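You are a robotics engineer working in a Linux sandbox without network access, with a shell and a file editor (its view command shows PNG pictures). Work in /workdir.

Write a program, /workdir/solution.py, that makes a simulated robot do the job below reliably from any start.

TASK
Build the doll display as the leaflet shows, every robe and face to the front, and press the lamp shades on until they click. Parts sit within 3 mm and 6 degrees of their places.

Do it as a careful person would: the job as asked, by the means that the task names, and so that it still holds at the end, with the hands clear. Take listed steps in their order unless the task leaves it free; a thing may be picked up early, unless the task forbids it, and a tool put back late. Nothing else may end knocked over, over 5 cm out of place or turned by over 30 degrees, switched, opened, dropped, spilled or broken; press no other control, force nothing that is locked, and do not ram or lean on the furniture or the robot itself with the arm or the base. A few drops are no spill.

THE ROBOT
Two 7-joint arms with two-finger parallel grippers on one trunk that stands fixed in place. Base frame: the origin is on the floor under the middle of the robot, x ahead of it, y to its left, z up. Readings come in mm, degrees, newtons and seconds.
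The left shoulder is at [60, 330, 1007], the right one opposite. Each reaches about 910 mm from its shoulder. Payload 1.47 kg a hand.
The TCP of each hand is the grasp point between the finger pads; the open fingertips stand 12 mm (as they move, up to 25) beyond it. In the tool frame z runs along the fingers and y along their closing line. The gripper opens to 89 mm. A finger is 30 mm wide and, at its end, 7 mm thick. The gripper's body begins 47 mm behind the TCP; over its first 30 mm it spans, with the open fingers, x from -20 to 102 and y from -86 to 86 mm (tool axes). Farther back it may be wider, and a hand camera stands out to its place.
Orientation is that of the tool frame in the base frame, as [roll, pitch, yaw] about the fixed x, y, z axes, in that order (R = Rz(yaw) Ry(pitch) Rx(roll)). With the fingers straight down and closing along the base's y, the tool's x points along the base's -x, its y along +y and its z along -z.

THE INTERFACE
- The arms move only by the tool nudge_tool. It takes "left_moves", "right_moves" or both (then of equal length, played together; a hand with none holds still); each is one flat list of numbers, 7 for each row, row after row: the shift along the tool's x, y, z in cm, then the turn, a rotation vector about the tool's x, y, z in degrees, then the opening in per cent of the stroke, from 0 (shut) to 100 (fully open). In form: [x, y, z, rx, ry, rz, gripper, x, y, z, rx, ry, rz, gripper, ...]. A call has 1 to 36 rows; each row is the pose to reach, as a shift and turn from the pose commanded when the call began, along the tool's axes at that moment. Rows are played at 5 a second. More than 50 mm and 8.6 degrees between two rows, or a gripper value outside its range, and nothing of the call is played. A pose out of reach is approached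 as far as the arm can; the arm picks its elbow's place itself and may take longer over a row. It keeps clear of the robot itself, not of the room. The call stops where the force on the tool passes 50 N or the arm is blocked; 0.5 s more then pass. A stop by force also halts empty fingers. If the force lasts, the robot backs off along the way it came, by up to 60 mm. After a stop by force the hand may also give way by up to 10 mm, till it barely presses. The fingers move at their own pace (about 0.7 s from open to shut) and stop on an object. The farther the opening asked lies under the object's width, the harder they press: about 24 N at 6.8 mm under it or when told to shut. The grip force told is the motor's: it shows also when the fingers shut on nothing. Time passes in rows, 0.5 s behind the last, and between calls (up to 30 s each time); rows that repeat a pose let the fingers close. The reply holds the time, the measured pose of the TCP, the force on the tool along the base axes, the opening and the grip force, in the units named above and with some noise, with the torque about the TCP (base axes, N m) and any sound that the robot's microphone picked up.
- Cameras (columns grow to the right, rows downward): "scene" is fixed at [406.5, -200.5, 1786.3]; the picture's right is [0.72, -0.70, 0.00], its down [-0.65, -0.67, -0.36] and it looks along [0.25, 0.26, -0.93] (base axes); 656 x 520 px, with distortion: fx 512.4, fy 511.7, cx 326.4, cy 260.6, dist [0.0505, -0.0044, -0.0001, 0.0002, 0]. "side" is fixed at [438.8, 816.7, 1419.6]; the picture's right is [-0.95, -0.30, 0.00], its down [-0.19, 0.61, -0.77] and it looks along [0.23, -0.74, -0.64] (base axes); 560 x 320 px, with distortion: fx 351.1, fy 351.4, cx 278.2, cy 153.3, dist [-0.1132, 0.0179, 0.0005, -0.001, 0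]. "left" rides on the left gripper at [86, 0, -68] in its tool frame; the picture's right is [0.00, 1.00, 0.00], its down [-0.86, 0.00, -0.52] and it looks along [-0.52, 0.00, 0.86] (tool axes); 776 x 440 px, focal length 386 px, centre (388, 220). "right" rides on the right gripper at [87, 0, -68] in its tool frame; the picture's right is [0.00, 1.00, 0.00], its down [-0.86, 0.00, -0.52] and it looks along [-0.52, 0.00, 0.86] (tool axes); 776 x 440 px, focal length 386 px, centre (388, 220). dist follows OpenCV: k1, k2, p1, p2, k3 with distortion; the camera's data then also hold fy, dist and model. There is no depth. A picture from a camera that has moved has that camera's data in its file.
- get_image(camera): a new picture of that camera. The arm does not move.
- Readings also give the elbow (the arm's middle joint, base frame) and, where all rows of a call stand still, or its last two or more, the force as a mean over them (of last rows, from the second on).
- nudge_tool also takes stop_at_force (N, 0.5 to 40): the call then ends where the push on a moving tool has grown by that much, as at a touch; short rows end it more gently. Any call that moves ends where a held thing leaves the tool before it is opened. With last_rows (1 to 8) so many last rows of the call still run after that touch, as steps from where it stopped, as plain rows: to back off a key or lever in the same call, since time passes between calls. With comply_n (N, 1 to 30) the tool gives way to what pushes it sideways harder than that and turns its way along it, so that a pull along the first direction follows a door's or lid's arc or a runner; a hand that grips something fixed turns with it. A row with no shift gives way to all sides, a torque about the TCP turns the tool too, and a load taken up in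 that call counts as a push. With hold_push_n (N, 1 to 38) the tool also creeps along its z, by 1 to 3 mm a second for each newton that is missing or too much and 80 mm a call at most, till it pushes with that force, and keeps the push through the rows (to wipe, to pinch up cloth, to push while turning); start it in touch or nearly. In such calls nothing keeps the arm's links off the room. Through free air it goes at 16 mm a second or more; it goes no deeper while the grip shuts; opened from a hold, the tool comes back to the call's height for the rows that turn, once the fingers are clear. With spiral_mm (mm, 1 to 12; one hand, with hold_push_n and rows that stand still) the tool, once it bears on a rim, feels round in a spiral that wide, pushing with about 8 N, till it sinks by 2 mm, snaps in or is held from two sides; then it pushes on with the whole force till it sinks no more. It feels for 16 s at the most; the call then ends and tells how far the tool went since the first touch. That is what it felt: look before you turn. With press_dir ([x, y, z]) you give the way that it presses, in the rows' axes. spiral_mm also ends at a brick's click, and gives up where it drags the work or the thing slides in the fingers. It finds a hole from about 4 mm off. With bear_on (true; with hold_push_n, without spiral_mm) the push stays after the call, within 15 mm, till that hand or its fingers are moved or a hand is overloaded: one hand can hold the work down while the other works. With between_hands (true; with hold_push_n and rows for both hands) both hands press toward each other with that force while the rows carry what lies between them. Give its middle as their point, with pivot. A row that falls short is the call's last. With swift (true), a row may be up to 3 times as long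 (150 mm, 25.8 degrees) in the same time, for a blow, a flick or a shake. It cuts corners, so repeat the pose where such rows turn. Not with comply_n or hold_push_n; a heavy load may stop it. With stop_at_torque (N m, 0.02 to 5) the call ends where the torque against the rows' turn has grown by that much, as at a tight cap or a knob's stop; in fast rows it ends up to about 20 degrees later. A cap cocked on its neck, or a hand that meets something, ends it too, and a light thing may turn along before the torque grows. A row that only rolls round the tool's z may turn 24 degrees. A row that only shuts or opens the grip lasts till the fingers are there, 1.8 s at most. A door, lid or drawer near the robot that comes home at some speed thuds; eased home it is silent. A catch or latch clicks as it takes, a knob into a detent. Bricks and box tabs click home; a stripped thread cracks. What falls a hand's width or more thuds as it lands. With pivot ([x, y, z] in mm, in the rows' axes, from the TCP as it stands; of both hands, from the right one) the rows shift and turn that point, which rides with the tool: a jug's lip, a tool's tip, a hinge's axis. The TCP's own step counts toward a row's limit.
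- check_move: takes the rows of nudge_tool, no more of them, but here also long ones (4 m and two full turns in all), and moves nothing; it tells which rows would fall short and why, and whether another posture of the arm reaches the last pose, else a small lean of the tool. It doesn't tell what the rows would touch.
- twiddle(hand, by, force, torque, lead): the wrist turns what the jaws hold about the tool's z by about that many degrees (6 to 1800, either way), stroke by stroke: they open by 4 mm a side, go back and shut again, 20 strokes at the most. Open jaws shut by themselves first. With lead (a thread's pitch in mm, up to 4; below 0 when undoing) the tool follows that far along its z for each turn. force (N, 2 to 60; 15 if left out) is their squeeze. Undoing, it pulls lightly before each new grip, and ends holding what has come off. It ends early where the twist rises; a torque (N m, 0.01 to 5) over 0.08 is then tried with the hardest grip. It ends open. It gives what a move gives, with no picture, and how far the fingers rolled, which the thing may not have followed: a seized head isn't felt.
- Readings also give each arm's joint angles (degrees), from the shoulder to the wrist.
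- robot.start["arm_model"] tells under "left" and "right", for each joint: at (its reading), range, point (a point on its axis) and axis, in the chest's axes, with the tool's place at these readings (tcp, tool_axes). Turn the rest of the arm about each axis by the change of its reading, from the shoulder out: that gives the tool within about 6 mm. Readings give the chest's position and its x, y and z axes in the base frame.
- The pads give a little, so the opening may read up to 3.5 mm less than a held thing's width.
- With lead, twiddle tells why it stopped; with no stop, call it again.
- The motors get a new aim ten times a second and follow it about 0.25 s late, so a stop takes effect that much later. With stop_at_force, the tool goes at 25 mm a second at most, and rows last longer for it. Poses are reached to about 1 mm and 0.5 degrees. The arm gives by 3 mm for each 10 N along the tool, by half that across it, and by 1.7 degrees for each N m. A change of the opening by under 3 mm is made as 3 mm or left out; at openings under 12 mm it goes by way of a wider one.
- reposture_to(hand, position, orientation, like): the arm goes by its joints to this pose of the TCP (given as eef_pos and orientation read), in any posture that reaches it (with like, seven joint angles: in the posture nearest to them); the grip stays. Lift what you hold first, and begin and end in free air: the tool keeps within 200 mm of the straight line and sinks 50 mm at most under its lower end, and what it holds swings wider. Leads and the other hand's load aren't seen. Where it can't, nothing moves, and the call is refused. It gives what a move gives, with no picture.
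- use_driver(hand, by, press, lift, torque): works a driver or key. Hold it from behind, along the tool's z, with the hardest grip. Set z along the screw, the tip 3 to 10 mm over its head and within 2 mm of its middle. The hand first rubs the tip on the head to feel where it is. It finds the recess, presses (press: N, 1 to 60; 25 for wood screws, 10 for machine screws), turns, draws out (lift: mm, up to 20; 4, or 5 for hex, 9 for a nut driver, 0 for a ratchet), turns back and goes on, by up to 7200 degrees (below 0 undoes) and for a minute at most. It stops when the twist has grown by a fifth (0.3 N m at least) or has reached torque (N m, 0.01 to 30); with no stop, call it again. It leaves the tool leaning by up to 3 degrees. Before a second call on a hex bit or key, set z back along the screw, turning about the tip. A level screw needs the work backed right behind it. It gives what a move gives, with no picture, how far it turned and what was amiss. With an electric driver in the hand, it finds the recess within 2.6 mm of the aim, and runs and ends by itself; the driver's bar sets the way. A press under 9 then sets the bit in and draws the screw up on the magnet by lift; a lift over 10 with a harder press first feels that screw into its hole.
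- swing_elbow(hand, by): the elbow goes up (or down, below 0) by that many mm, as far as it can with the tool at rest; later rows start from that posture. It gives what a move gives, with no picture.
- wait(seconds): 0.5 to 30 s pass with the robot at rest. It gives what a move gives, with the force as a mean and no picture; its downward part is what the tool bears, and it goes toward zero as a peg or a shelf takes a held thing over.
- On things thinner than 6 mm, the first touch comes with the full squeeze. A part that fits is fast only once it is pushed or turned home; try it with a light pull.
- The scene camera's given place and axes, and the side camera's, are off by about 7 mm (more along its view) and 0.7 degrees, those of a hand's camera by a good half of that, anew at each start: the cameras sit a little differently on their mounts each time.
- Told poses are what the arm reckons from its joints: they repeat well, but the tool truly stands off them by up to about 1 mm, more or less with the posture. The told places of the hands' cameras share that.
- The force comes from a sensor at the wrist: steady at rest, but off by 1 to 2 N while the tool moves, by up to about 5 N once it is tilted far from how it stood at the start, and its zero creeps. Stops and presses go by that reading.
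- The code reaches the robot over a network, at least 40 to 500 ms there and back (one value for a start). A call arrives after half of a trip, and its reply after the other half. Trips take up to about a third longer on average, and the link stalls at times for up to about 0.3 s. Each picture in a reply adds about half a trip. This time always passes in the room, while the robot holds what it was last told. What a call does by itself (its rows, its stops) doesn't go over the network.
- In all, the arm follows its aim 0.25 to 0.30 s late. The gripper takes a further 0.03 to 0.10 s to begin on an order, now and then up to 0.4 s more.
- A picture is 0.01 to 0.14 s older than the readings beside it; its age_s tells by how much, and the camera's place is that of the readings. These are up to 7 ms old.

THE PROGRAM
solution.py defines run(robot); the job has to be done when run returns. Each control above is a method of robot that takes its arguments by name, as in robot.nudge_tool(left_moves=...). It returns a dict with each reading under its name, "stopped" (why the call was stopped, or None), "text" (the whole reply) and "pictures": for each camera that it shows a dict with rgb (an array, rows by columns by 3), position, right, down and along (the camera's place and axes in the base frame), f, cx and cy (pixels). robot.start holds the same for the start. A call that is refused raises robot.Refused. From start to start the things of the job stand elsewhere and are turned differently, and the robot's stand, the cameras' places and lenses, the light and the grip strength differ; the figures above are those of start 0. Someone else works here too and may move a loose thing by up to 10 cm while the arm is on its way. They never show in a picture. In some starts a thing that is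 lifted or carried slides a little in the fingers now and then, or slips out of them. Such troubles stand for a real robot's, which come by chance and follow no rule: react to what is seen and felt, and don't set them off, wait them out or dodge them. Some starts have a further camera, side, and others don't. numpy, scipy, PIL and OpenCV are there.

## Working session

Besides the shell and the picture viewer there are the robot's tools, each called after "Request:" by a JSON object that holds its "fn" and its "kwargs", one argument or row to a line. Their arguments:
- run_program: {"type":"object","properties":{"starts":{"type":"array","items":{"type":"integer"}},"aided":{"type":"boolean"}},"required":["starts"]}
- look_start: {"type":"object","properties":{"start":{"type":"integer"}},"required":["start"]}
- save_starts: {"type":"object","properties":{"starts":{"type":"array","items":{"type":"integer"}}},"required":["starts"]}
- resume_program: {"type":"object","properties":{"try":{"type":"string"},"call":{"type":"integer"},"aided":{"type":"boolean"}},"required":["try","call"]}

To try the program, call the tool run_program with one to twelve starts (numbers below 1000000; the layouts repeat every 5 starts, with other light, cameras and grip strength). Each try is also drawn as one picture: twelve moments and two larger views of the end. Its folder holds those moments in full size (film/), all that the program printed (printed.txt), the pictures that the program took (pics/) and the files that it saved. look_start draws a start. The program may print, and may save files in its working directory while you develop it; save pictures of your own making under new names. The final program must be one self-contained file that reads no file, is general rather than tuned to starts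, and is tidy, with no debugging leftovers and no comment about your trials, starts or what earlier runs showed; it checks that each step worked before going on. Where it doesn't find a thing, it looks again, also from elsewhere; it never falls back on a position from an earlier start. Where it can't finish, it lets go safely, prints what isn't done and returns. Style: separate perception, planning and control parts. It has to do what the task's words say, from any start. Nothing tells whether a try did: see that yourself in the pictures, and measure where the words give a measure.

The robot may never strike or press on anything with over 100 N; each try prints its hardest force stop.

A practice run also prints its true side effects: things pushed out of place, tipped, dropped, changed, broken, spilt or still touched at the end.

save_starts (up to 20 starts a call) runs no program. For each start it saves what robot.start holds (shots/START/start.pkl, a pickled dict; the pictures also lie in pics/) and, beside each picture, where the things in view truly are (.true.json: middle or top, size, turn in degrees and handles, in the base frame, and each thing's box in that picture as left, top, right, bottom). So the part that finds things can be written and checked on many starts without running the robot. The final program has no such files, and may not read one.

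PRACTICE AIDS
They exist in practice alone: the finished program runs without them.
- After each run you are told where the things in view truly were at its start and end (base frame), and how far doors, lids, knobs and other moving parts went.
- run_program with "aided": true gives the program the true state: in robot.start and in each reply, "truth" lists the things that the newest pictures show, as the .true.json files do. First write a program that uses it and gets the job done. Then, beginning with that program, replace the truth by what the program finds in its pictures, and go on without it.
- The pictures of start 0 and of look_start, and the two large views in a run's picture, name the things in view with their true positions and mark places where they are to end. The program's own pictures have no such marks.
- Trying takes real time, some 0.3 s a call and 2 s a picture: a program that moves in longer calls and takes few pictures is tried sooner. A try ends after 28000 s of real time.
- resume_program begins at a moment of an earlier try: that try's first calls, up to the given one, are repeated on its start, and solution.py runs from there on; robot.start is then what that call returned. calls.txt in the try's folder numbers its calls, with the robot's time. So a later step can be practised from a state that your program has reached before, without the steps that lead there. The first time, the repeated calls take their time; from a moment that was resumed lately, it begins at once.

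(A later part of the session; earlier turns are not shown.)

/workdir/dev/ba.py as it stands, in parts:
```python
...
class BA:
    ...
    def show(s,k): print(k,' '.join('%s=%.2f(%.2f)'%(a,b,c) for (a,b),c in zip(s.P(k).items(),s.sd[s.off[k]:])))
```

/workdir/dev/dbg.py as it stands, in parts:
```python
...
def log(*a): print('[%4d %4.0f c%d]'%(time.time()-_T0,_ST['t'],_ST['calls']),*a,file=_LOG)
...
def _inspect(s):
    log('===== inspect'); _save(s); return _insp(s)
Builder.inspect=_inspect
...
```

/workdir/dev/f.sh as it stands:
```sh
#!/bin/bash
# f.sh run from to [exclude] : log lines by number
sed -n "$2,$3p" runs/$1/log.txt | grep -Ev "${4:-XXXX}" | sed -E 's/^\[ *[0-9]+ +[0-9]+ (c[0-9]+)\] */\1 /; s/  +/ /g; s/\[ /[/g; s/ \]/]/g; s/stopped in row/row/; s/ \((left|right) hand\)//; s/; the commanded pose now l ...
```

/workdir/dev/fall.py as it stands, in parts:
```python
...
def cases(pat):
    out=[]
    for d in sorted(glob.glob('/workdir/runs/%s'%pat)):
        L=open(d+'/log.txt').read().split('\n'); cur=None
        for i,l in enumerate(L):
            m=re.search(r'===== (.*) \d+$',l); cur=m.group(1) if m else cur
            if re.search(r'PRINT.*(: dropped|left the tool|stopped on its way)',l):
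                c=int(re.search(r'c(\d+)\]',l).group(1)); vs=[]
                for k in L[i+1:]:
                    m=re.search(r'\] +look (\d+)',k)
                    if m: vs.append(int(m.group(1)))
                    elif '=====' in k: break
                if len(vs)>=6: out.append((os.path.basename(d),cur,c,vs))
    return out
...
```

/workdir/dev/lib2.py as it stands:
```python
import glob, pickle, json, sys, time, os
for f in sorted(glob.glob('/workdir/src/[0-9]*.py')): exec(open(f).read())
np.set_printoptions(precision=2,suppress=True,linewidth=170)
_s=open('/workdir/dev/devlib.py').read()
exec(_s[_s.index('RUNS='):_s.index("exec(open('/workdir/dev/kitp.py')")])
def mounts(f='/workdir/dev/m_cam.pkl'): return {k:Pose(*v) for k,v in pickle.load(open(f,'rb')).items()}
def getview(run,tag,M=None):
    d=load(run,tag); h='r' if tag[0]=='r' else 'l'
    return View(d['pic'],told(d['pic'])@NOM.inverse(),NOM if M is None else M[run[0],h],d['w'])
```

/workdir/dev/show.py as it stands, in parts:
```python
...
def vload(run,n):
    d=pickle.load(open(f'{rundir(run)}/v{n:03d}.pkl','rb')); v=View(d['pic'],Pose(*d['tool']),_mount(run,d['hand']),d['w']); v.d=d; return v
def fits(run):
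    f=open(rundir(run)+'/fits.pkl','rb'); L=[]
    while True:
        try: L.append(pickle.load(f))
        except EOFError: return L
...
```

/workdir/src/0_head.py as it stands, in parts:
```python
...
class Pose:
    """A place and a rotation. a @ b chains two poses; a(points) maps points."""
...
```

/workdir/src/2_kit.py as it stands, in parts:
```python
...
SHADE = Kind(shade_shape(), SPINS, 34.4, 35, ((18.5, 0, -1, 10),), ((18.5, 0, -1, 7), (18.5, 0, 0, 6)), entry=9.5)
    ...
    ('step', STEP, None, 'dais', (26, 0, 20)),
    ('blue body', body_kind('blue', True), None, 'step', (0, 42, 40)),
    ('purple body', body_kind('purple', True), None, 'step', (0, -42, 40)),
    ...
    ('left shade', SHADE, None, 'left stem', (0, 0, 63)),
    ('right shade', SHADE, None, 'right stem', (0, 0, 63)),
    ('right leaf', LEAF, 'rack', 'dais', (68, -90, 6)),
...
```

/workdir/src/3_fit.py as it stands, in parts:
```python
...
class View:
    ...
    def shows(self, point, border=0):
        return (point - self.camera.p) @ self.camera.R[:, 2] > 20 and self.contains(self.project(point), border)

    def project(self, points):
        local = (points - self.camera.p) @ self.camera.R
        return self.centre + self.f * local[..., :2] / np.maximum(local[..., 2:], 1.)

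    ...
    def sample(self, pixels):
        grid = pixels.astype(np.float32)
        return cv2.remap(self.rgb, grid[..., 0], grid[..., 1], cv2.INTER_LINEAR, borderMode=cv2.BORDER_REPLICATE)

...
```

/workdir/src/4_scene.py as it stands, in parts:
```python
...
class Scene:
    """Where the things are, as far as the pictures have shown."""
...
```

```bash
cd /workdir; python3 dev/show.py 037_start54 408,409 1 2; W=200 dev/f.sh 037_start54 600 625 'find |check:' | head -24
```

```text
c796 fit left stem [170, 171] OK 1.00/51 d [0. 0. -0.] [0. 0. 0.] at [749. 176. 787.] [0. 0. 5.1] 
c796 insert left shade goal [747.5 174.2 886.4]
c798 nudge l 23 {saf6} [748.1 174. 897.4] F [-0.1 -0.3 -0.2] w34.9 row 8: FORCE
c799 inserted, tool-goal [0.2 0.3 18.8] F [0. 0. -1.2]
c802 look 172 l [707.6 171.5 908.1] (4,33) w34.9 ag84
c802 fit left shade held [172] OK 0.78/148 d [0. -0. -0.2] [-0. -0. 0.] at [709.2 173.3 871.5] [0.1 -0.2 5.] 
c802 fit left stem [172] OK 1.00/54 d [0.3 -0.7 -0.] [0. 0. -0.] at [749.3 175.4 787.] [0. 0. 5.1] 
c806 look 173 l [747.2 173.3 901.7] (4,33) w34.9 ag94
c806 fit left shade held [173] OK 0.76/143 d [-0. 0. 0.] [0.1 -0.1 0.] at [748.7 175.2 865.1] [0.2 -0.1 4.9] 
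c806 fit left stem [172, 173] OK 1.00/55 d [0. -0.1 -0.] [0. 0. -0.] at [749.3 175.3 787.] [0. 0. 5.1] 
c806 insert left shade goal [747.8 173.6 886.6]
c808 nudge l 23 {saf6} [748.3 173.2 897.3] F [0.2 0. -0.4] w34.9 row 10: FORCE
c809 inserted, tool-goal [0.5 -0.5 18.2] F [0.1 -0.1 -1.1]
c812 look 174 l [708.4 171. 908.2] (4,33) w34.9 ag85
c812 fit left shade held [174] OK 0.77/146 d [0. 0. -0.1] [-0. 0. 0.8] at [709.7 172.9 871.5] [0.2 0.2 5.8] 
c812 fit left stem [174] OK 1.00/54 d [-0.2 -0. -0.] [0. 0. -0.] at [749.1 175.3 787.] [0. 0. 5.1] 
c816 look 175 l [747.2 174.1 902.1] (3,33) w34.9 ag94
c816 fit left shade held [175] OK 0.74/140 d [-0. 0. 0.] [0.1 -0.1 0.] at [748.6 176. 865.4] [0.2 -0.1 5.4] 
c816 fit left stem [174, 175] OK 1.00/55 d [-0. -0. -0.] [0. 0. -0.] at [749.1 175.3 787.] [0. 0. 5.1] 
c816 insert left shade goal [748.9 173.6 886.7]
c818 nudge l 23 {saf6} [749.5 173.8 897.2] F [-0.1 0. -0.2] w34.9 row 10: FORCE
c819 inserted, tool-goal [0.4 0.3 18.] F [0.1 -0.1 -1.2]
c822 look 176 l [707.8 171. 908.5] (3,33) w34.9 ag84
c822 fit left shade held [176] OK 0.74/142 d [0. 0. -0.1] [0. -0. 0.] at [709.1 172.8 871.7] [0.2 0.2 5.] 
```

View /tmp/a.png

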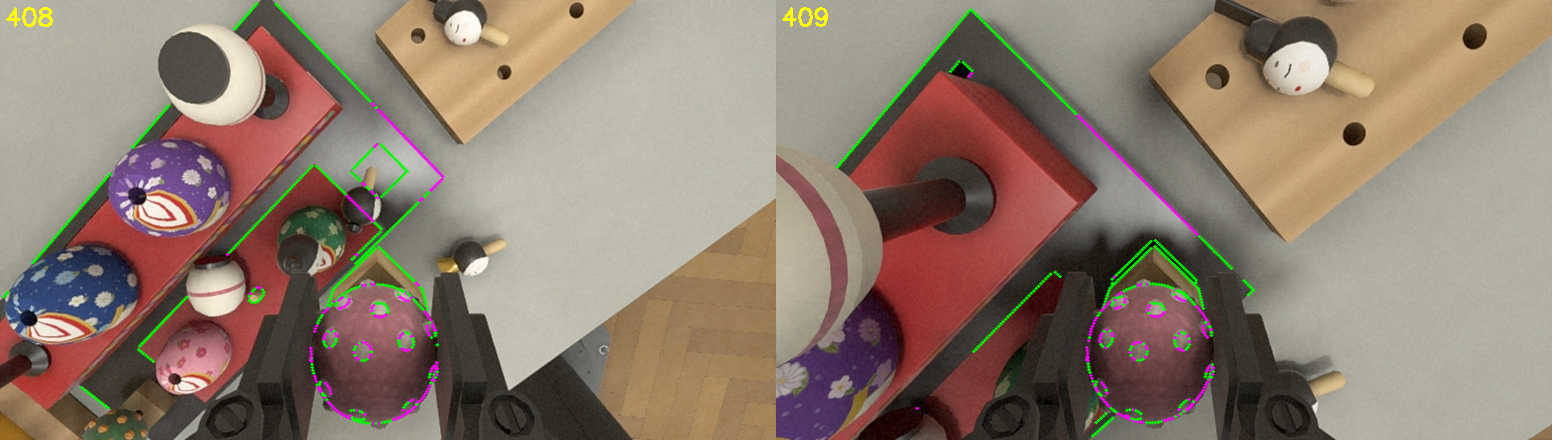

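```bash
cd /workdir; python3 dev/show.py 037_start54 166:shade,168:shade,171:shade 1 3; cp /tmp/a.png /tmp/b.png; grep -n "right bare head" runs/037_start53/log.txt | sed -n 12,26p | cut -c1-220;  grep -n "crowned" runs/037_start58/log.txt | tail -32 | head -22| cut -c1-220
```

```text
761:[1716 1519 c979]   fit right bare head  [213, 210, 214, 212] OK 0.89/102 d [-0.3  0.3 -0.1] [-0. -0.  0.] at [ 750.7 -265.5  748.3] [ -0.   -0.  -16.2] TRUE d[0.3 0.5] foot 748 yaw -16 tilt 0
908:[1996 1772 c1155]   fit right bare head  [250, 254, 249, 251] OK 0.92/152 d [-0.4  0.3 -0.1] [-0. -0.  0.] at [ 750.5 -265.7  748.3] [ -0.   -0.  -16.2] TRUE d[0.5 0.7] foot 748 yaw -16 tilt 0
948:[2117 1870 c1217]   fit right bare head  [263, 267, 262, 264] OK 0.90/161 d [-0.5  0.3 -0.1] [-0. -0. -0.] at [ 750.7 -265.7  748.3] [ -0.   -0.  -16.3] TRUE d[0.3 0.7] foot 748 yaw -16 tilt 0
987:[2215 1970 c1276]   fit right bare head  [279, 276, 280, 278] OK 0.88/100 d [-0.3  0.3 -0. ] [-0.  -0.   0.1] at [ 751.  -265.7  748.4] [ -0.   -0.  -16.2] TRUE d[0.  0.7] foot 748 yaw -16 tilt 0
1026:[2322 2070 c1337]   fit right bare head  [289, 293, 288, 290] OK 0.93/150 d [-0.4  0.3 -0.1] [-0. -0. -0.] at [ 750.8 -265.6  748.3] [ -0.   -0.  -16.2] TRUE d[0.2 0.6] foot 748 yaw -16 tilt 0
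1037:[2349 2109 c1344] ===== right bare head 1
1038:[2349 2109 c1344]   plan right bare head right (-16,0) (-3,0) green body [676.6   0.5 784. ] -2.6 grip [ 9.   0.  45.1] [180.   0.   0.]
1040:[2357 2119 c1350]   fit right bare head  [295] OK 0.72/67 d [-0.6  0.3 -1. ] [ 0.  -0.  -5.2] at [ 750.1 -265.3  747.4] [ 0.  -0.  26.5] TRUE d[0.9 0.3] foot 748 yaw -16 tilt 0
1041:[2357 2119 c1350]   plan right bare head right (27,0) (-3,0) green body [676.6   0.5 784. ] -2.6 grip [ 9.   0.  45.1] [180.   0.   0.]
1043:[2361 2123 c1353]   fit right bare head  [296] OK 0.81/83 d [ 0.2 -0.3 -0. ] [0.  0.  0.2] at [ 750.3 -265.6  748.4] [  0.    0.  -21.2] TRUE d[0.7 0.6] foot 748 yaw -16 tilt 0
1044:[2361 2123 c1353]   plan right bare head right (-21,0) (-3,0) green body [676.6   0.5 784. ] -2.6 grip [ 9.   0.  45.1] [180.   0.   0.]
1046:[2364 2127 c1356]   fit right bare head  [297] OK 0.70/70 d [-0.4  0.2 -0.9] [0.  0.  0.1] at [ 749.9 -265.4  747.5] [  0.    0.  -61.2] TRUE d[1.1 0.4] foot 748 yaw -16 tilt 0
1047:[2364 2127 c1356]   plan right bare head right (-61,0) (-3,0) green body [676.6   0.5 784. ] -2.6 grip [ 9.   0.  45.1] [180.   0.   0.]
1048:[2364 2127 c1356] PRINT right bare head : it can't be made out
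1078:[2470 2191 c1414]   fit right bare head  [305, 309, 304, 306] OK 0.89/159 d [-0.3  0.3 -0. ] [-0.  -0.   0.1] at [ 750.7 -265.7  748.4] [ -0.   -0.  -21.1] TRUE d[0.3 0.7] foot 748 yaw -16 tilt 0
25:[ 117   75 c50]   find crowned head True [ 698.8 -183.   748.4] [0.  0.  8.8]
136:[ 348  283 c154] ===== crowned head 1
137:[ 349  283 c154]   plan crowned head right (9,45) (-2,45) purple body [751.6  14.9 831. ] -2.4 grip [-6.5  0.  46.2] [180. -45.   0.]
139:[ 352  288 c157]   fit crowned head  [37] OK 0.86/111 d [ 0.2 -0.1  0. ] [-0.   0.   0.8] at [ 699.3 -182.   748.4] [-0.   0.   9.6] TRUE d[-0.3  0. ] foot 748 yaw 11 tilt 0
141:[ 355  293 c160]   fit crowned head  [38] OK 0.81/142 d [-0.2 -0.  -0. ] [-0.  -0.   0.3] at [ 699.1 -182.   748.4] [-0.  -0.   9.9] TRUE d[-0.1  0. ] foot 748 yaw 11 tilt 0
145:[ 360  300 c164]   fit crowned head held [39] OK 0.82/131 d [-0.2 -0.1 -0.3] [-0.6  0.6  0.4] at [ 698.9 -182.3  770.4] [-0.6  0.6 10.3] TRUE d[-0.1  1. ] foot 770 yaw 11 tilt 0
146:[ 362  303 c166]   DROP crowned head at [ 701.4 -141.4  791.9]
147:[ 363  305 c167] PRINT crowned head : dropped
168:[ 414  386 c225]   find crowned head True [ 698.6 -183.3  748.4] [ 0.   0.  15.9]
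184:[ 421  386 c225] ===== crowned head 2
185:[ 421  386 c225]   plan crowned head right (16,45) (-3,45) purple body [750.5  14.6 831. ] -2.5 grip [-6.5  0.  46.2] [180. -45.   0.]
187:[ 431  405 c231]   fit crowned head  [52] OK 0.87/113 d [0.8 0.8 0. ] [ 0.   0.  -0.9] at [ 699.1 -182.2  748.4] [ 0.   0.  79.1] TRUE d[-0.1  0.2] foot 748 yaw 19 tilt 0
188:[ 431  405 c231]   plan crowned head right (79,45) (-3,45) purple body [750.5  14.6 831. ] -2.5 grip [-6.5  0.  46.2] [180. -45.   0.]
190:[ 437  415 c237]   fit crowned head  [53] OK 0.80/104 d [-0.4 -0.  -0. ] [-0.  0.  0.] at [ 698.7 -182.2  748.4] [-0.   0.  79.1] TRUE d[0.3 0.2] foot 748 yaw 19 tilt 0
192:[ 441  420 c240]   fit crowned head  [54] OK 0.79/137 d [ 0.1 -0.  -0.2] [ 0.   0.  -0.1] at [ 698.8 -182.2  748.2] [ 0.  0. 79.] TRUE d[0.2 0.2] foot 748 yaw 19 tilt 0
196:[ 446  427 c244]   fit crowned head held [55] OK 0.86/129 d [-0.1 -0.3 -0.3] [ 0.3  0.4 -0.3] at [ 698.1 -182.   771.4] [ 0.3  0.4 78.7] TRUE d[ 0.8 -0.2] foot 771 yaw 18 tilt 0
198:[ 451  433 c247]   fit crowned head held [56] OK 0.83/124 d [-1.2 -0.4 -0.4] [-0.7  0.5 -7.6] at [709.9  16.  851.7] [ -0.9   0.4 -10.2] TRUE d[-0.2  0.6] foot 851 yaw -70 tilt 1
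201:[ 455  438 c251]   fit crowned head held [57] OK 0.84/124 d [ 0.3  0.  -0.3] [ 0.1 -0.4 -0.1] at [750.4  15.2 851.2] [ 0.1 -0.2 -2.5] TRUE d[-0.3  0.8] foot 851 yaw -62 tilt 1
203:[ 455  438 c251]   insert crowned head goal [745.1  14.5 878.2]
208:[ 466  450 c256]   fit crowned head  [58] OK 0.78/106 d [ 0.1 -0.1  0.7] [ 0.1  0.2 -0.1] at [750.8  15.1 831.2] [ 0.2  0.1 -2.5] TRUE d[-0.9  1. ] foot 831 yaw -63 tilt 0
209:[ 466  450 c256]   PLACED crowned head seated True turn 0.1
210:[ 466  450 c256]   RECOVERED crowned head 2
```

View /tmp/b.png

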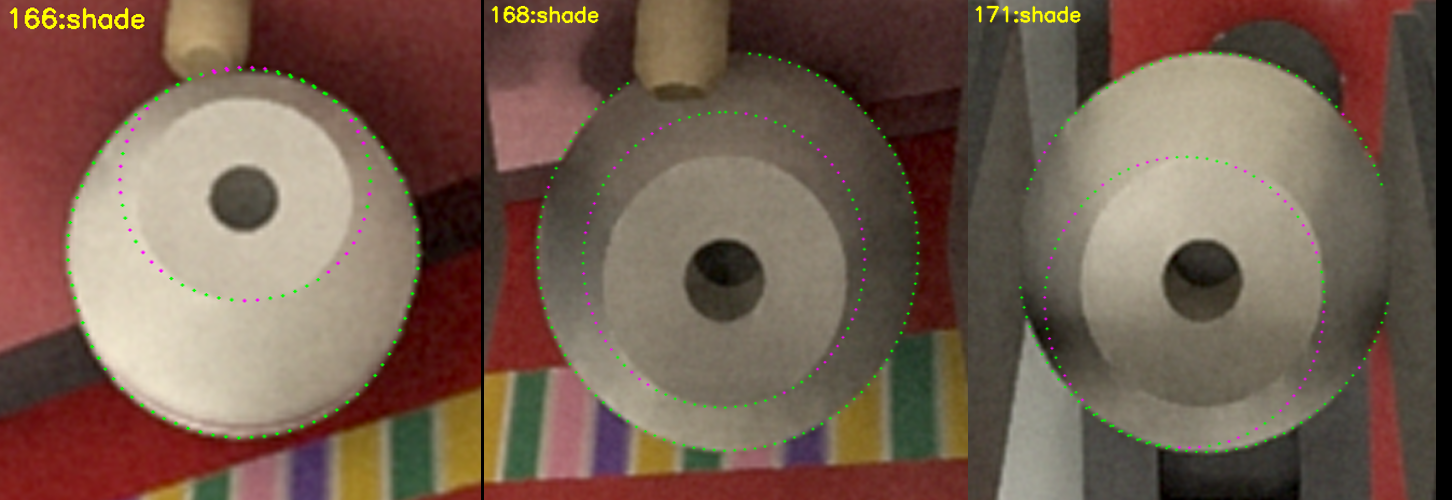

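```bash
cd /workdir; python3 dev/show.py 037_start58 37:crown,52:crown,53:crown,54:crown,56:crown,58:crown 1 3; cp /tmp/a.png /tmp/b.png; python3 dev/show.py 037_start53 295:bare,296:bare,297:bare 1 3; cat src/1_solids.py
```

```text
def ring(radius, z, at=(0, 0), count=40):
    """A closed level circle, counter-clockwise."""
    angle = np.linspace(0, 2 * np.pi, count + 1)
    return np.c_[at[0] + radius * np.cos(angle), at[1] + radius * np.sin(angle), np.full(count + 1, z)]


FACINGS = unit(np.concatenate([ring(np.cos(e), np.sin(e), count=16)[:-1] for e in np.radians([-60, -30, 0, 15, 30, 60])]
                              + [[UP, -UP]]))
ANY, DARK, LIGHT, RED = np.zeros(3), unit([-1, -1, -1]), unit([1, 1, 1]), unit([2, -1, -1])


class Solid:
    """A convex piece. tone: the colour direction in which its outline stands out (None: it isn't traced)."""

    def __init__(self, points, paint=None, tone=ANY):
        self.points, self.paint, self.tone = np.asarray(points, float), paint, tone
        self.centre = (self.points.min(0) + self.points.max(0)) / 2
        self.radius = np.linalg.norm(self.points - self.centre, axis=1).max()
        self.normals = FACINGS
        if len(self.points) <= 40:
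            self.normals = np.unique(ConvexHull(self.points).equations[:, :3].round(5), axis=0)
        self.offsets = (self.points @ self.normals.T).max(0)

    def distance(self, points):
        return (points @ self.normals.T - self.offsets).max(-1)

    def crossing(self, origins, ways, grow=0.):
        """How far along their ways lines enter and leave the piece, grown by so many mm."""
        rate = ways @ self.normals.T
        at = (self.offsets + grow - origins @ self.normals.T) / np.where(np.abs(rate) < 1e-9, 1e-9, rate)
        return np.where(rate <= -1e-9, at, -np.inf).max(-1), np.where(rate > -1e-9, at, np.inf).min(-1)

    def surface(self, spacing):
        """Points spread over the piece's faces, and the normals there."""
        hull, random = ConvexHull(self.points), np.random.default_rng(0)
        corners = self.points[hull.simplices]
        area = np.cumsum(np.linalg.norm(np.cross(corners[:, 1] - corners[:, 0], corners[:, 2] - corners[:, 0]), axis=1)) / 2
        faces = np.searchsorted(area, np.arange(0, area[-1], spacing ** 2))
        return np.einsum('nk,nkc->nc', random.dirichlet([1, 1, 1], len(faces)), corners[faces]), hull.equations[faces, :3]


class Mark:
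    """A painted edge or a rim. Seen from outside, the side that has the tone lies left of its points' way.

    It shows where the sine of the viewing angle is over grazing.
    """

    def __init__(self, points, normals, tone, grazing=0.25):
        self.points, self.tone, self.grazing = np.asarray(points, float), tone, grazing
        self.normals = np.broadcast_to(unit(normals), self.points.shape)


class Shape:
    """Solids and marks, true to within roughness. white tells which points of the surface are painted over in white."""

    def __init__(self, solids, marks=(), white=None, roughness=0.45):
        self.solids, self.marks, self.white, self.roughness = list(solids), list(marks), white, roughness
        self.points = np.concatenate([piece.points for piece in self.solids + self.marks])
        self.centre = (self.points.min(0) + self.points.max(0)) / 2
        self.radius = np.linalg.norm(self.points - self.centre, axis=1).max()
        self.height = self.points[:, 2].max()

    def distance(self, points):
        return np.min([solid.distance(points) for solid in self.solids], axis=0)

    def hides(self, pose, eye, points, grow=0., own=None):
        """Which points the shape hides from the eye.

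        For the shape's own outline, own names each point's piece; it is also lost before another of its paint.
        """
        back = pose.inverse()
        eye, points = back(eye), back(points)
        rays, length, hidden = unit(points - eye), np.linalg.norm(points - eye, axis=1), np.zeros(len(points), bool)
        to = self.centre - eye
        if not np.any(to @ to - (rays @ to) ** 2 < (self.radius + 2) ** 2):
            return hidden
        own = np.full(len(points), -1) if own is None else own
        paints = np.array([solid.paint for solid in self.solids] + [''] * (len(self.marks) + 1))[own]
        for index, solid in enumerate(self.solids):
            to = solid.centre - eye
            near = (to @ to - (rays @ to) ** 2 < (solid.radius + 2) ** 2) & (own != index)
            if near.any():
                alike = paints[near] == solid.paint
                enter, leave = solid.crossing(eye, rays[near], np.where(alike, 0.1, grow)[:, None])
                hidden[near] |= (enter < leave) & (leave > 0) & (alike | (enter < length[near] - 0.5))
        return hidden

    @cached_property
    def spots(self):
        """Some 200 points of the painted outer surface: places, normals and paints."""
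        solids = [solid for solid in self.solids if solid.paint]
        spacing = np.sqrt(sum(ConvexHull(solid.points).area for solid in solids) / 240)
        samples = [solid.surface(spacing) for solid in solids]
        points, normals = (np.concatenate(part) for part in zip(*samples))
        paints = np.repeat([PAINTS.index(solid.paint) for solid in solids], [len(places) for places, _ in samples])
        if self.white:
            paints[self.white(points)] = PAINTS.index('white')
        outer = self.distance(points + 0.2 * normals) > -0.6
        return points[outer], normals[outer], paints[outer]


def assembly(bodies):
    """One shape from several, each at its pose."""
    return Shape([Solid(pose(solid.points), solid.paint, solid.tone) for shape, pose in bodies for solid in shape.solids],
                 [Mark(pose(mark.points), mark.normals @ pose.R.T, mark.tone, mark.grazing)
                  for shape, pose in bodies for mark in shape.marks])


def lathe(profile, paint=None, tone=ANY, at=(0, 0), count=40):
    return Solid(np.concatenate([ring(r, z, at, count)[:-1] for r, z in profile]), paint, tone)


def arc(radius, z, rise, start=-87, end=87):
    """The profile of an upright ellipsoid between two latitudes."""
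    return [(radius * np.cos(e), z + rise * np.sin(e)) for e in np.radians(np.linspace(start, end, (end - start) // 8))]


def box(x, y, z, paint=None, tone=ANY):
    return Solid(list(product(x, y, z)), paint, tone)


def frame(x, y, z, tone):
    """A level rectangle whose inside has the tone."""
    return Mark([(x[i], y[j], z) for i, j in ((0, 0), (1, 0), (1, 1), (0, 1), (0, 0))], UP, tone)


def lacquered(x, y, z, tone):
    """The outline of a glossy box. A side that is seen at a grazing angle mirrors the table, so its upper edge shows."""
    corners, marks = frame(x, y, 0, tone).points, []
    for a, b in zip(corners, corners[1:]):
        outward = np.cross(b - a, UP)
        marks += [Mark(np.linspace(a, b, 7) + z[1] * UP, -outward, tone, -0.2), Mark(np.linspace(a, b, 7) + z[0] * UP, outward, tone, 0.3)]
    return marks


def motif(radius, z, rise, half, tone):
    """A mark on an ellipsoid's front, from the (longitude, latitude) of its right half, taken upward."""
    whole = np.radians([(-a, e) for a, e in half[::-1]] + half)
    a, e = (np.interp(np.arange(0, len(whole) - 0.9, 0.2), np.arange(len(whole)), v) for v in whole.T)
    ways = np.c_[-np.cos(e) * np.cos(a), -np.cos(e) * np.sin(a), np.sin(e)]
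    return Mark(ways * [radius, radius, rise] + [0, 0, z], ways / [radius, radius, rise], tone)
```

View /tmp/b.png

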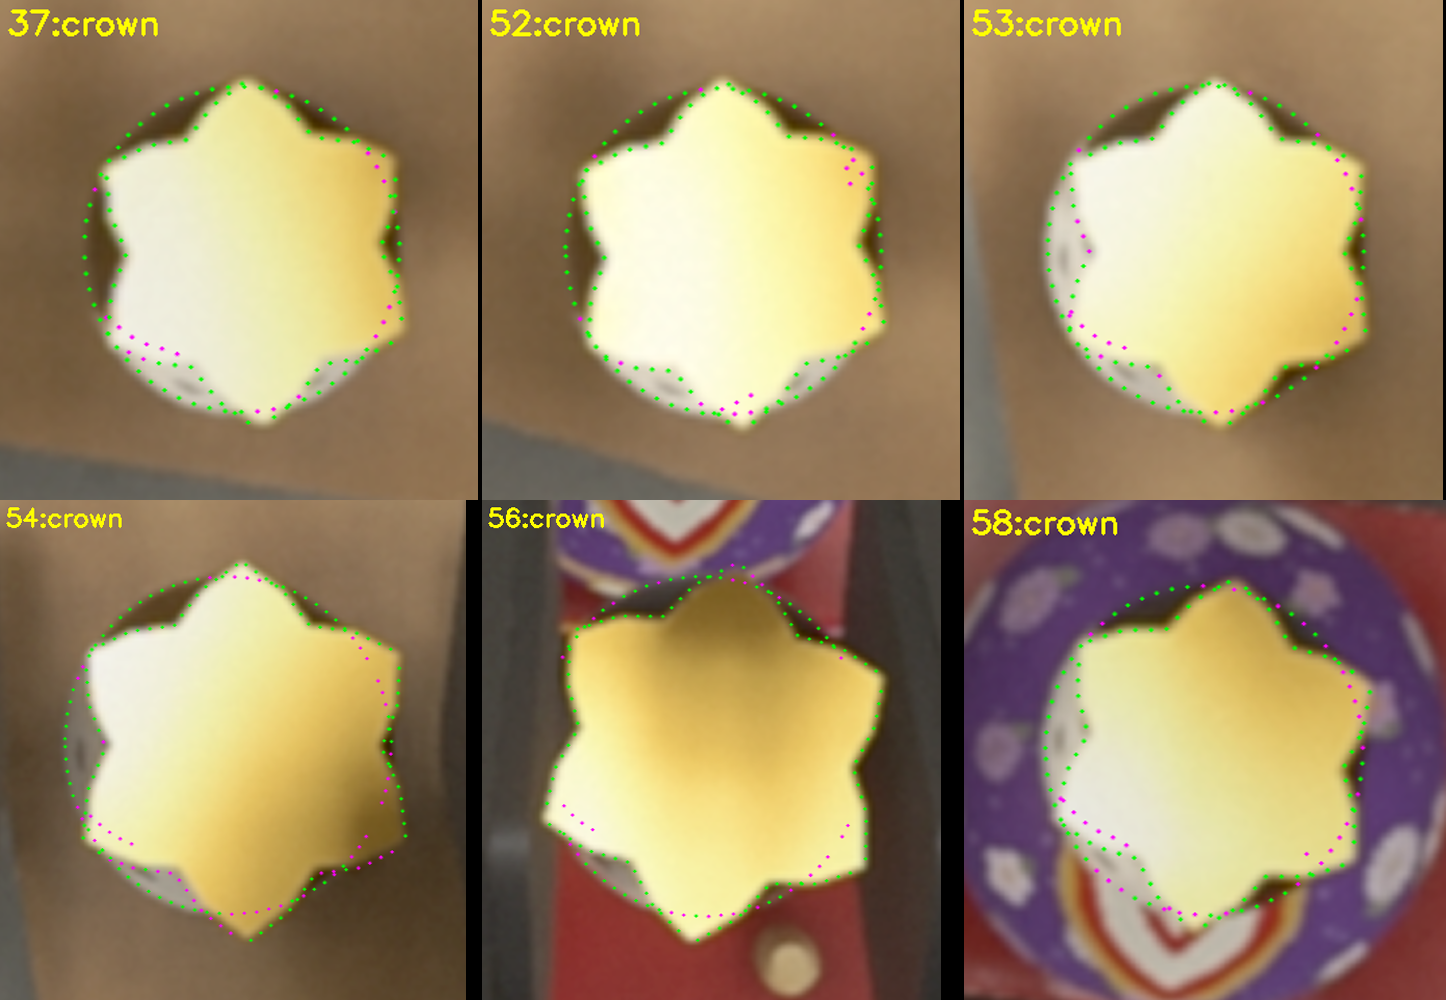

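View /tmp/a.png

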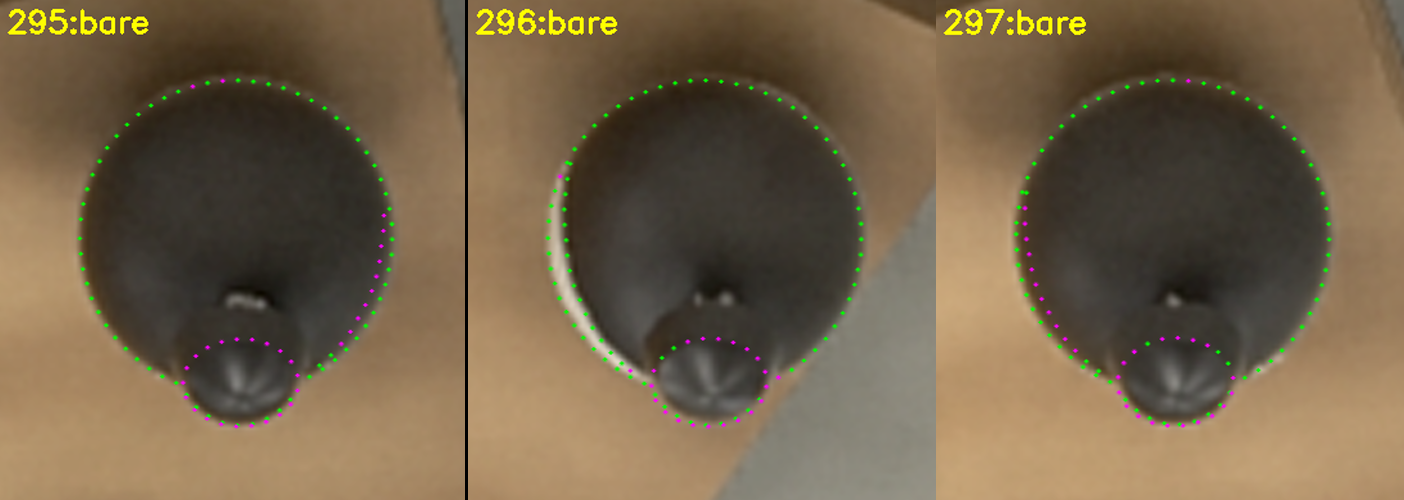

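```bash
cd /workdir; cat dev/lib2.py; cat > /tmp/crop.py <<'E'
__name__='x'; exec(open('/workdir/dev/show.py').read())
ims=[]
for a in sys.argv[1:]:
    run,ns,pt=a.split(':'); c=np.array(pt.split(','),float); lo,hi=map(int,ns.split('-'))
    V=[vload(run,n) for n in range(lo,hi+1)]; V=sorted([v for v in V if v.shows(c,40)],key=lambda v:np.linalg.norm(v.camera.p-c))[:2]
    for v in V:
        r=int(45*v.f/np.linalg.norm(v.camera.p-c)); u,w=v.project(c).astype(int); im=np.pad(v.rgb,((r,r),(r,r),(0,0)))[w:w+2*r,u:u+2*r].astype(np.uint8)
        ims.append(cv2.resize(im,(300,300),interpolation=cv2.INTER_CUBIC))
ims+=[0*ims[0]]*(-len(ims)%4); cv2.imwrite('/tmp/a.png',np.vstack([np.hstack(ims[i:i+4]) for i in range(0,len(ims),4)])[...,::-1])
E
grep -n "look" runs/037_start53/log.txt | sed -n '19,36p' | cut -c1-60 | tr '\n' ' '; python3 /tmp/crop.py 037_start53:17-30:760,69,803 037_start57:24-40:687,7,770 037_start53:170-200:797,-269,757 037_start54:166-169:719,48,775
```

```text
import glob, pickle, json, sys, time, os
for f in sorted(glob.glob('/workdir/src/[0-9]*.py')): exec(open(f).read())
np.set_printoptions(precision=2,suppress=True,linewidth=170)
_s=open('/workdir/dev/devlib.py').read()
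exec(_s[_s.index('RUNS='):_s.index("exec(open('/workdir/dev/kitp.py')")])
def mounts(f='/workdir/dev/m_cam.pkl'): return {k:Pose(*v) for k,v in pickle.load(open(f,'rb')).items()}
def getview(run,tag,M=None):
    d=load(run,tag); h='r' if tag[0]=='r' else 'l'
    return View(d['pic'],told(d['pic'])@NOM.inverse(),NOM if M is None else M[run[0],h],d['w'])
68:[ 230  136 c84]   look 19 r [ 831.8 -156.6  823.1] (5,45) 70:[ 234  141 c87]   look 20 r [ 832.  -156.3  768.5] (5,45) 74:[ 239  147 c91]   look 21 r [ 831.9 -155.1  786.7] (5,45) 82:[ 254  166 c105]   look 22 l [ 551.7  399.3 1036.4] (0,31 83:[ 256  169 c109]   look 23 l [ 653.4  360.  1019.4] (10,4 84:[ 259  173 c113]   look 24 l [483.3 303.1 993.7] (-10,52) 85:[ 262  177 c117]   look 25 l [ 522.6  158.7 1037.6] (-15, 86:[ 264  180 c120]   look 26 l [695.7  90.8 993.4] (-65,35) 87:[ 268  186 c125]   look 27 l [593.3  86.3 977.2] (5,55) w 88:[ 274  194 c132]   look 28 r [ 553.4 -404.4 1032.1] (0,31 89:[ 276  198 c136]   look 29 r [ 654.3 -365.7 1014.8] (-10, 90:[ 279  202 c140]   look 30 r [ 487.8 -307.5  989.4] (10,5 91:[ 282  205 c144]   look 31 r [ 524.7 -163.3 1032.8] (15,3 92:[ 284  209 c147]   look 32 r [701.  -90.6 989.6] (65,35)  93:[ 288  215 c152]   look 33 r [595.9 -91.3 973.9] (-5,55)  120:[ 319  242 c159]   look 34 l [754.1  73.  864.7] (-31,63 122:[ 322  246 c162]   look 35 l [755.6  72.8 826.5] (-31,63 126:[ 328  252 c166]   look 36 l [756.7  72.7 846.2] (-31,63 
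```

View /tmp/a.png

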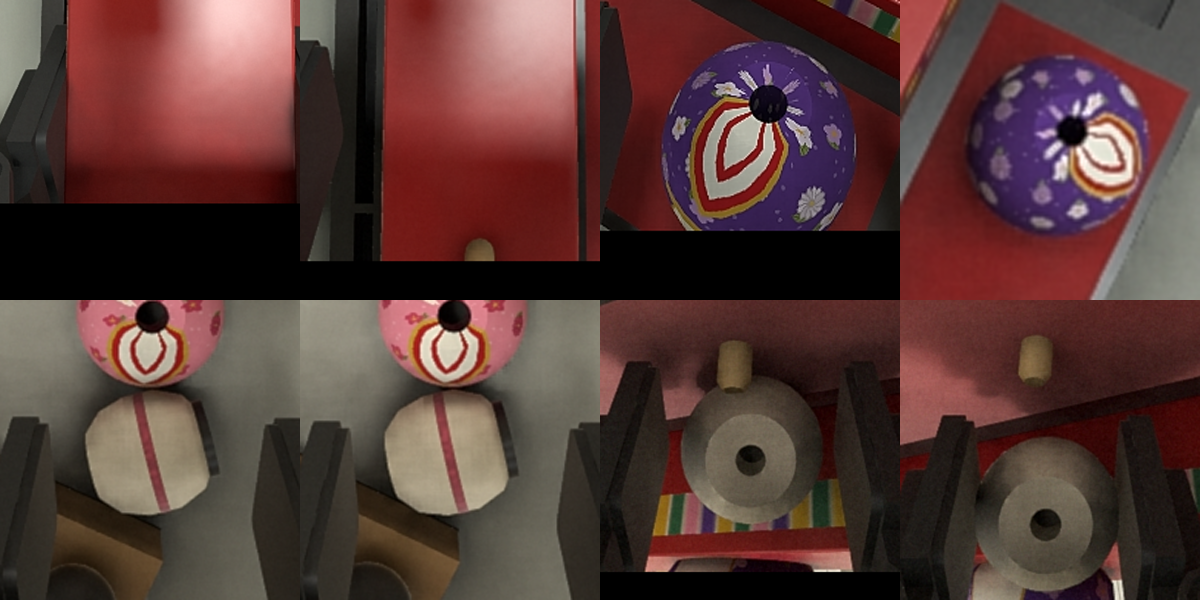

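```bash
cd /workdir; sed -n 325,420p runs/037_start57/log.txt | grep "look" | awk '{print $5}' | tr '\n' ' '; sed -n 110,240p runs/037_start56/log.txt | grep "look" | awk '{print $(NF-8),$(NF-7),$(NF-6)}' | head -3;  python3 /tmp/crop.py 037_start57:92-106:556,-101,760 037_start57:107-120:535,-118,760 037_start56:30-42:824,-161,765 037_start53:36-52:575,-3,765
```

```text
look look look look look look look look look look look look look look look look look look look look look look look look look look look look look look look 29 r [
30 r [
31 r [
```

View /tmp/a.png

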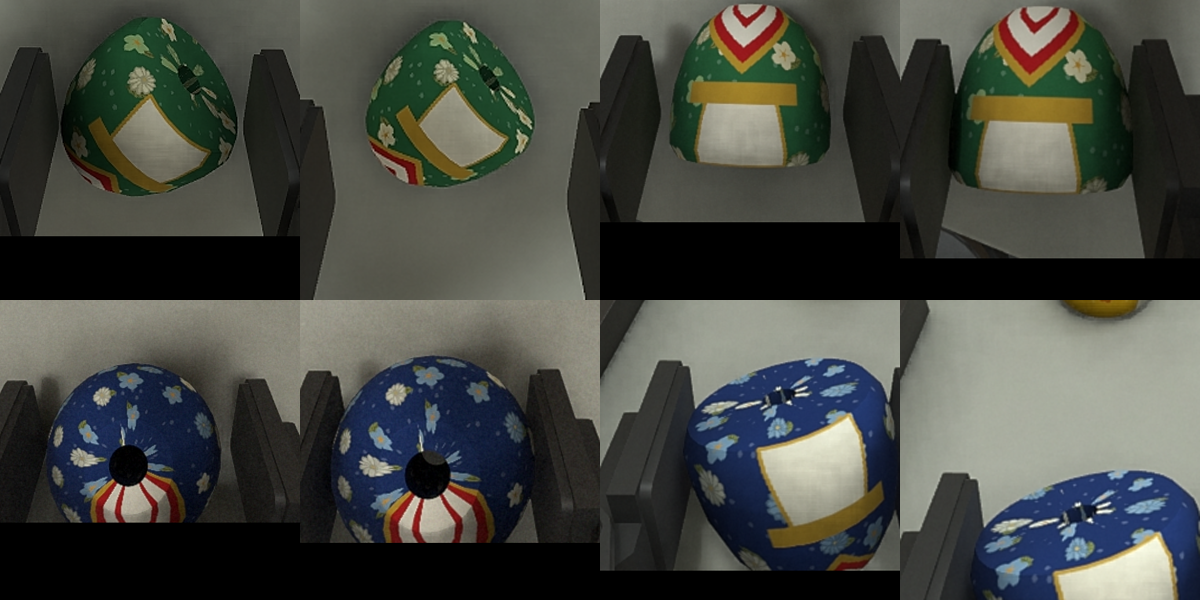

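```bash
cd /workdir; cat > dev/unw.py <<'E'
__name__='x'; exec(open('/workdir/dev/show.py').read())
def unwrap(run,name,ns,prof,zs,span=90,S=8,pose=None):
    F=[f for f in fits(run) if f[0]==name and set(f[1])&set(ns)]; out=[]
    for n in ns:
        f=[f for f in F if n in f[1]]
        if not f and pose is None: continue
        P=pose or Pose(f[-1][2],f[-1][3]); v=vload(run,n)
        z,a=np.meshgrid(zs,np.radians(np.arange(-span,span,.5)),indexing='ij'); r=np.interp(z,prof[:,1],prof[:,0])
        im=v.sample(v.project(P(np.dstack([-r*np.cos(a),-r*np.sin(a),z]))))[::-1].astype(np.uint8).copy()
        for k in range(0,len(zs),5*S): im[len(zs)-1-k,::6]=(0,255,255)
        for k in range(0,im.shape[1],30): im[::6,k]=(0,255,255)
        out.append(cv2.copyMakeBorder(im,0,400-len(im),0,4,0))
    return out
def prof(shape):
    p=shape.solids[0].points[::40]; return np.c_[p[:,0],p[:,2]]
sc=Scene(); ims=[]
ims+=unwrap('037_start57','green body',range(107,121),prof(sc.things['green body'].shape),np.arange(0,40,1/8))[-2:]
L=open('runs/036_start45/log.txt').read(); import re
ns=[int(n) for n in re.findall(r'look (\d+)',L[L.index('===== inspect'):])][:4]
ims+=unwrap('036_start45','blue body',ns,prof(sc.things['blue body'].shape),np.arange(0,47,1/8))[:2]
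ims+=unwrap('036_start45','left shade',ns,prof(SHADE.shape),np.arange(0,35,1/8))[:2]
ims+=unwrap('036_start45','right shade',ns,prof(SHADE.shape),np.arange(0,35,1/8))[:2]
ims+=[0*ims[0]]*(-len(ims)%4); cv2.imwrite('/tmp/a.png',np.vstack([np.hstack(ims[i:i+4]) for i in range(0,len(ims),4)])[...,::-1])
E
python3 dev/unw.py
```

```text
(no output)
```

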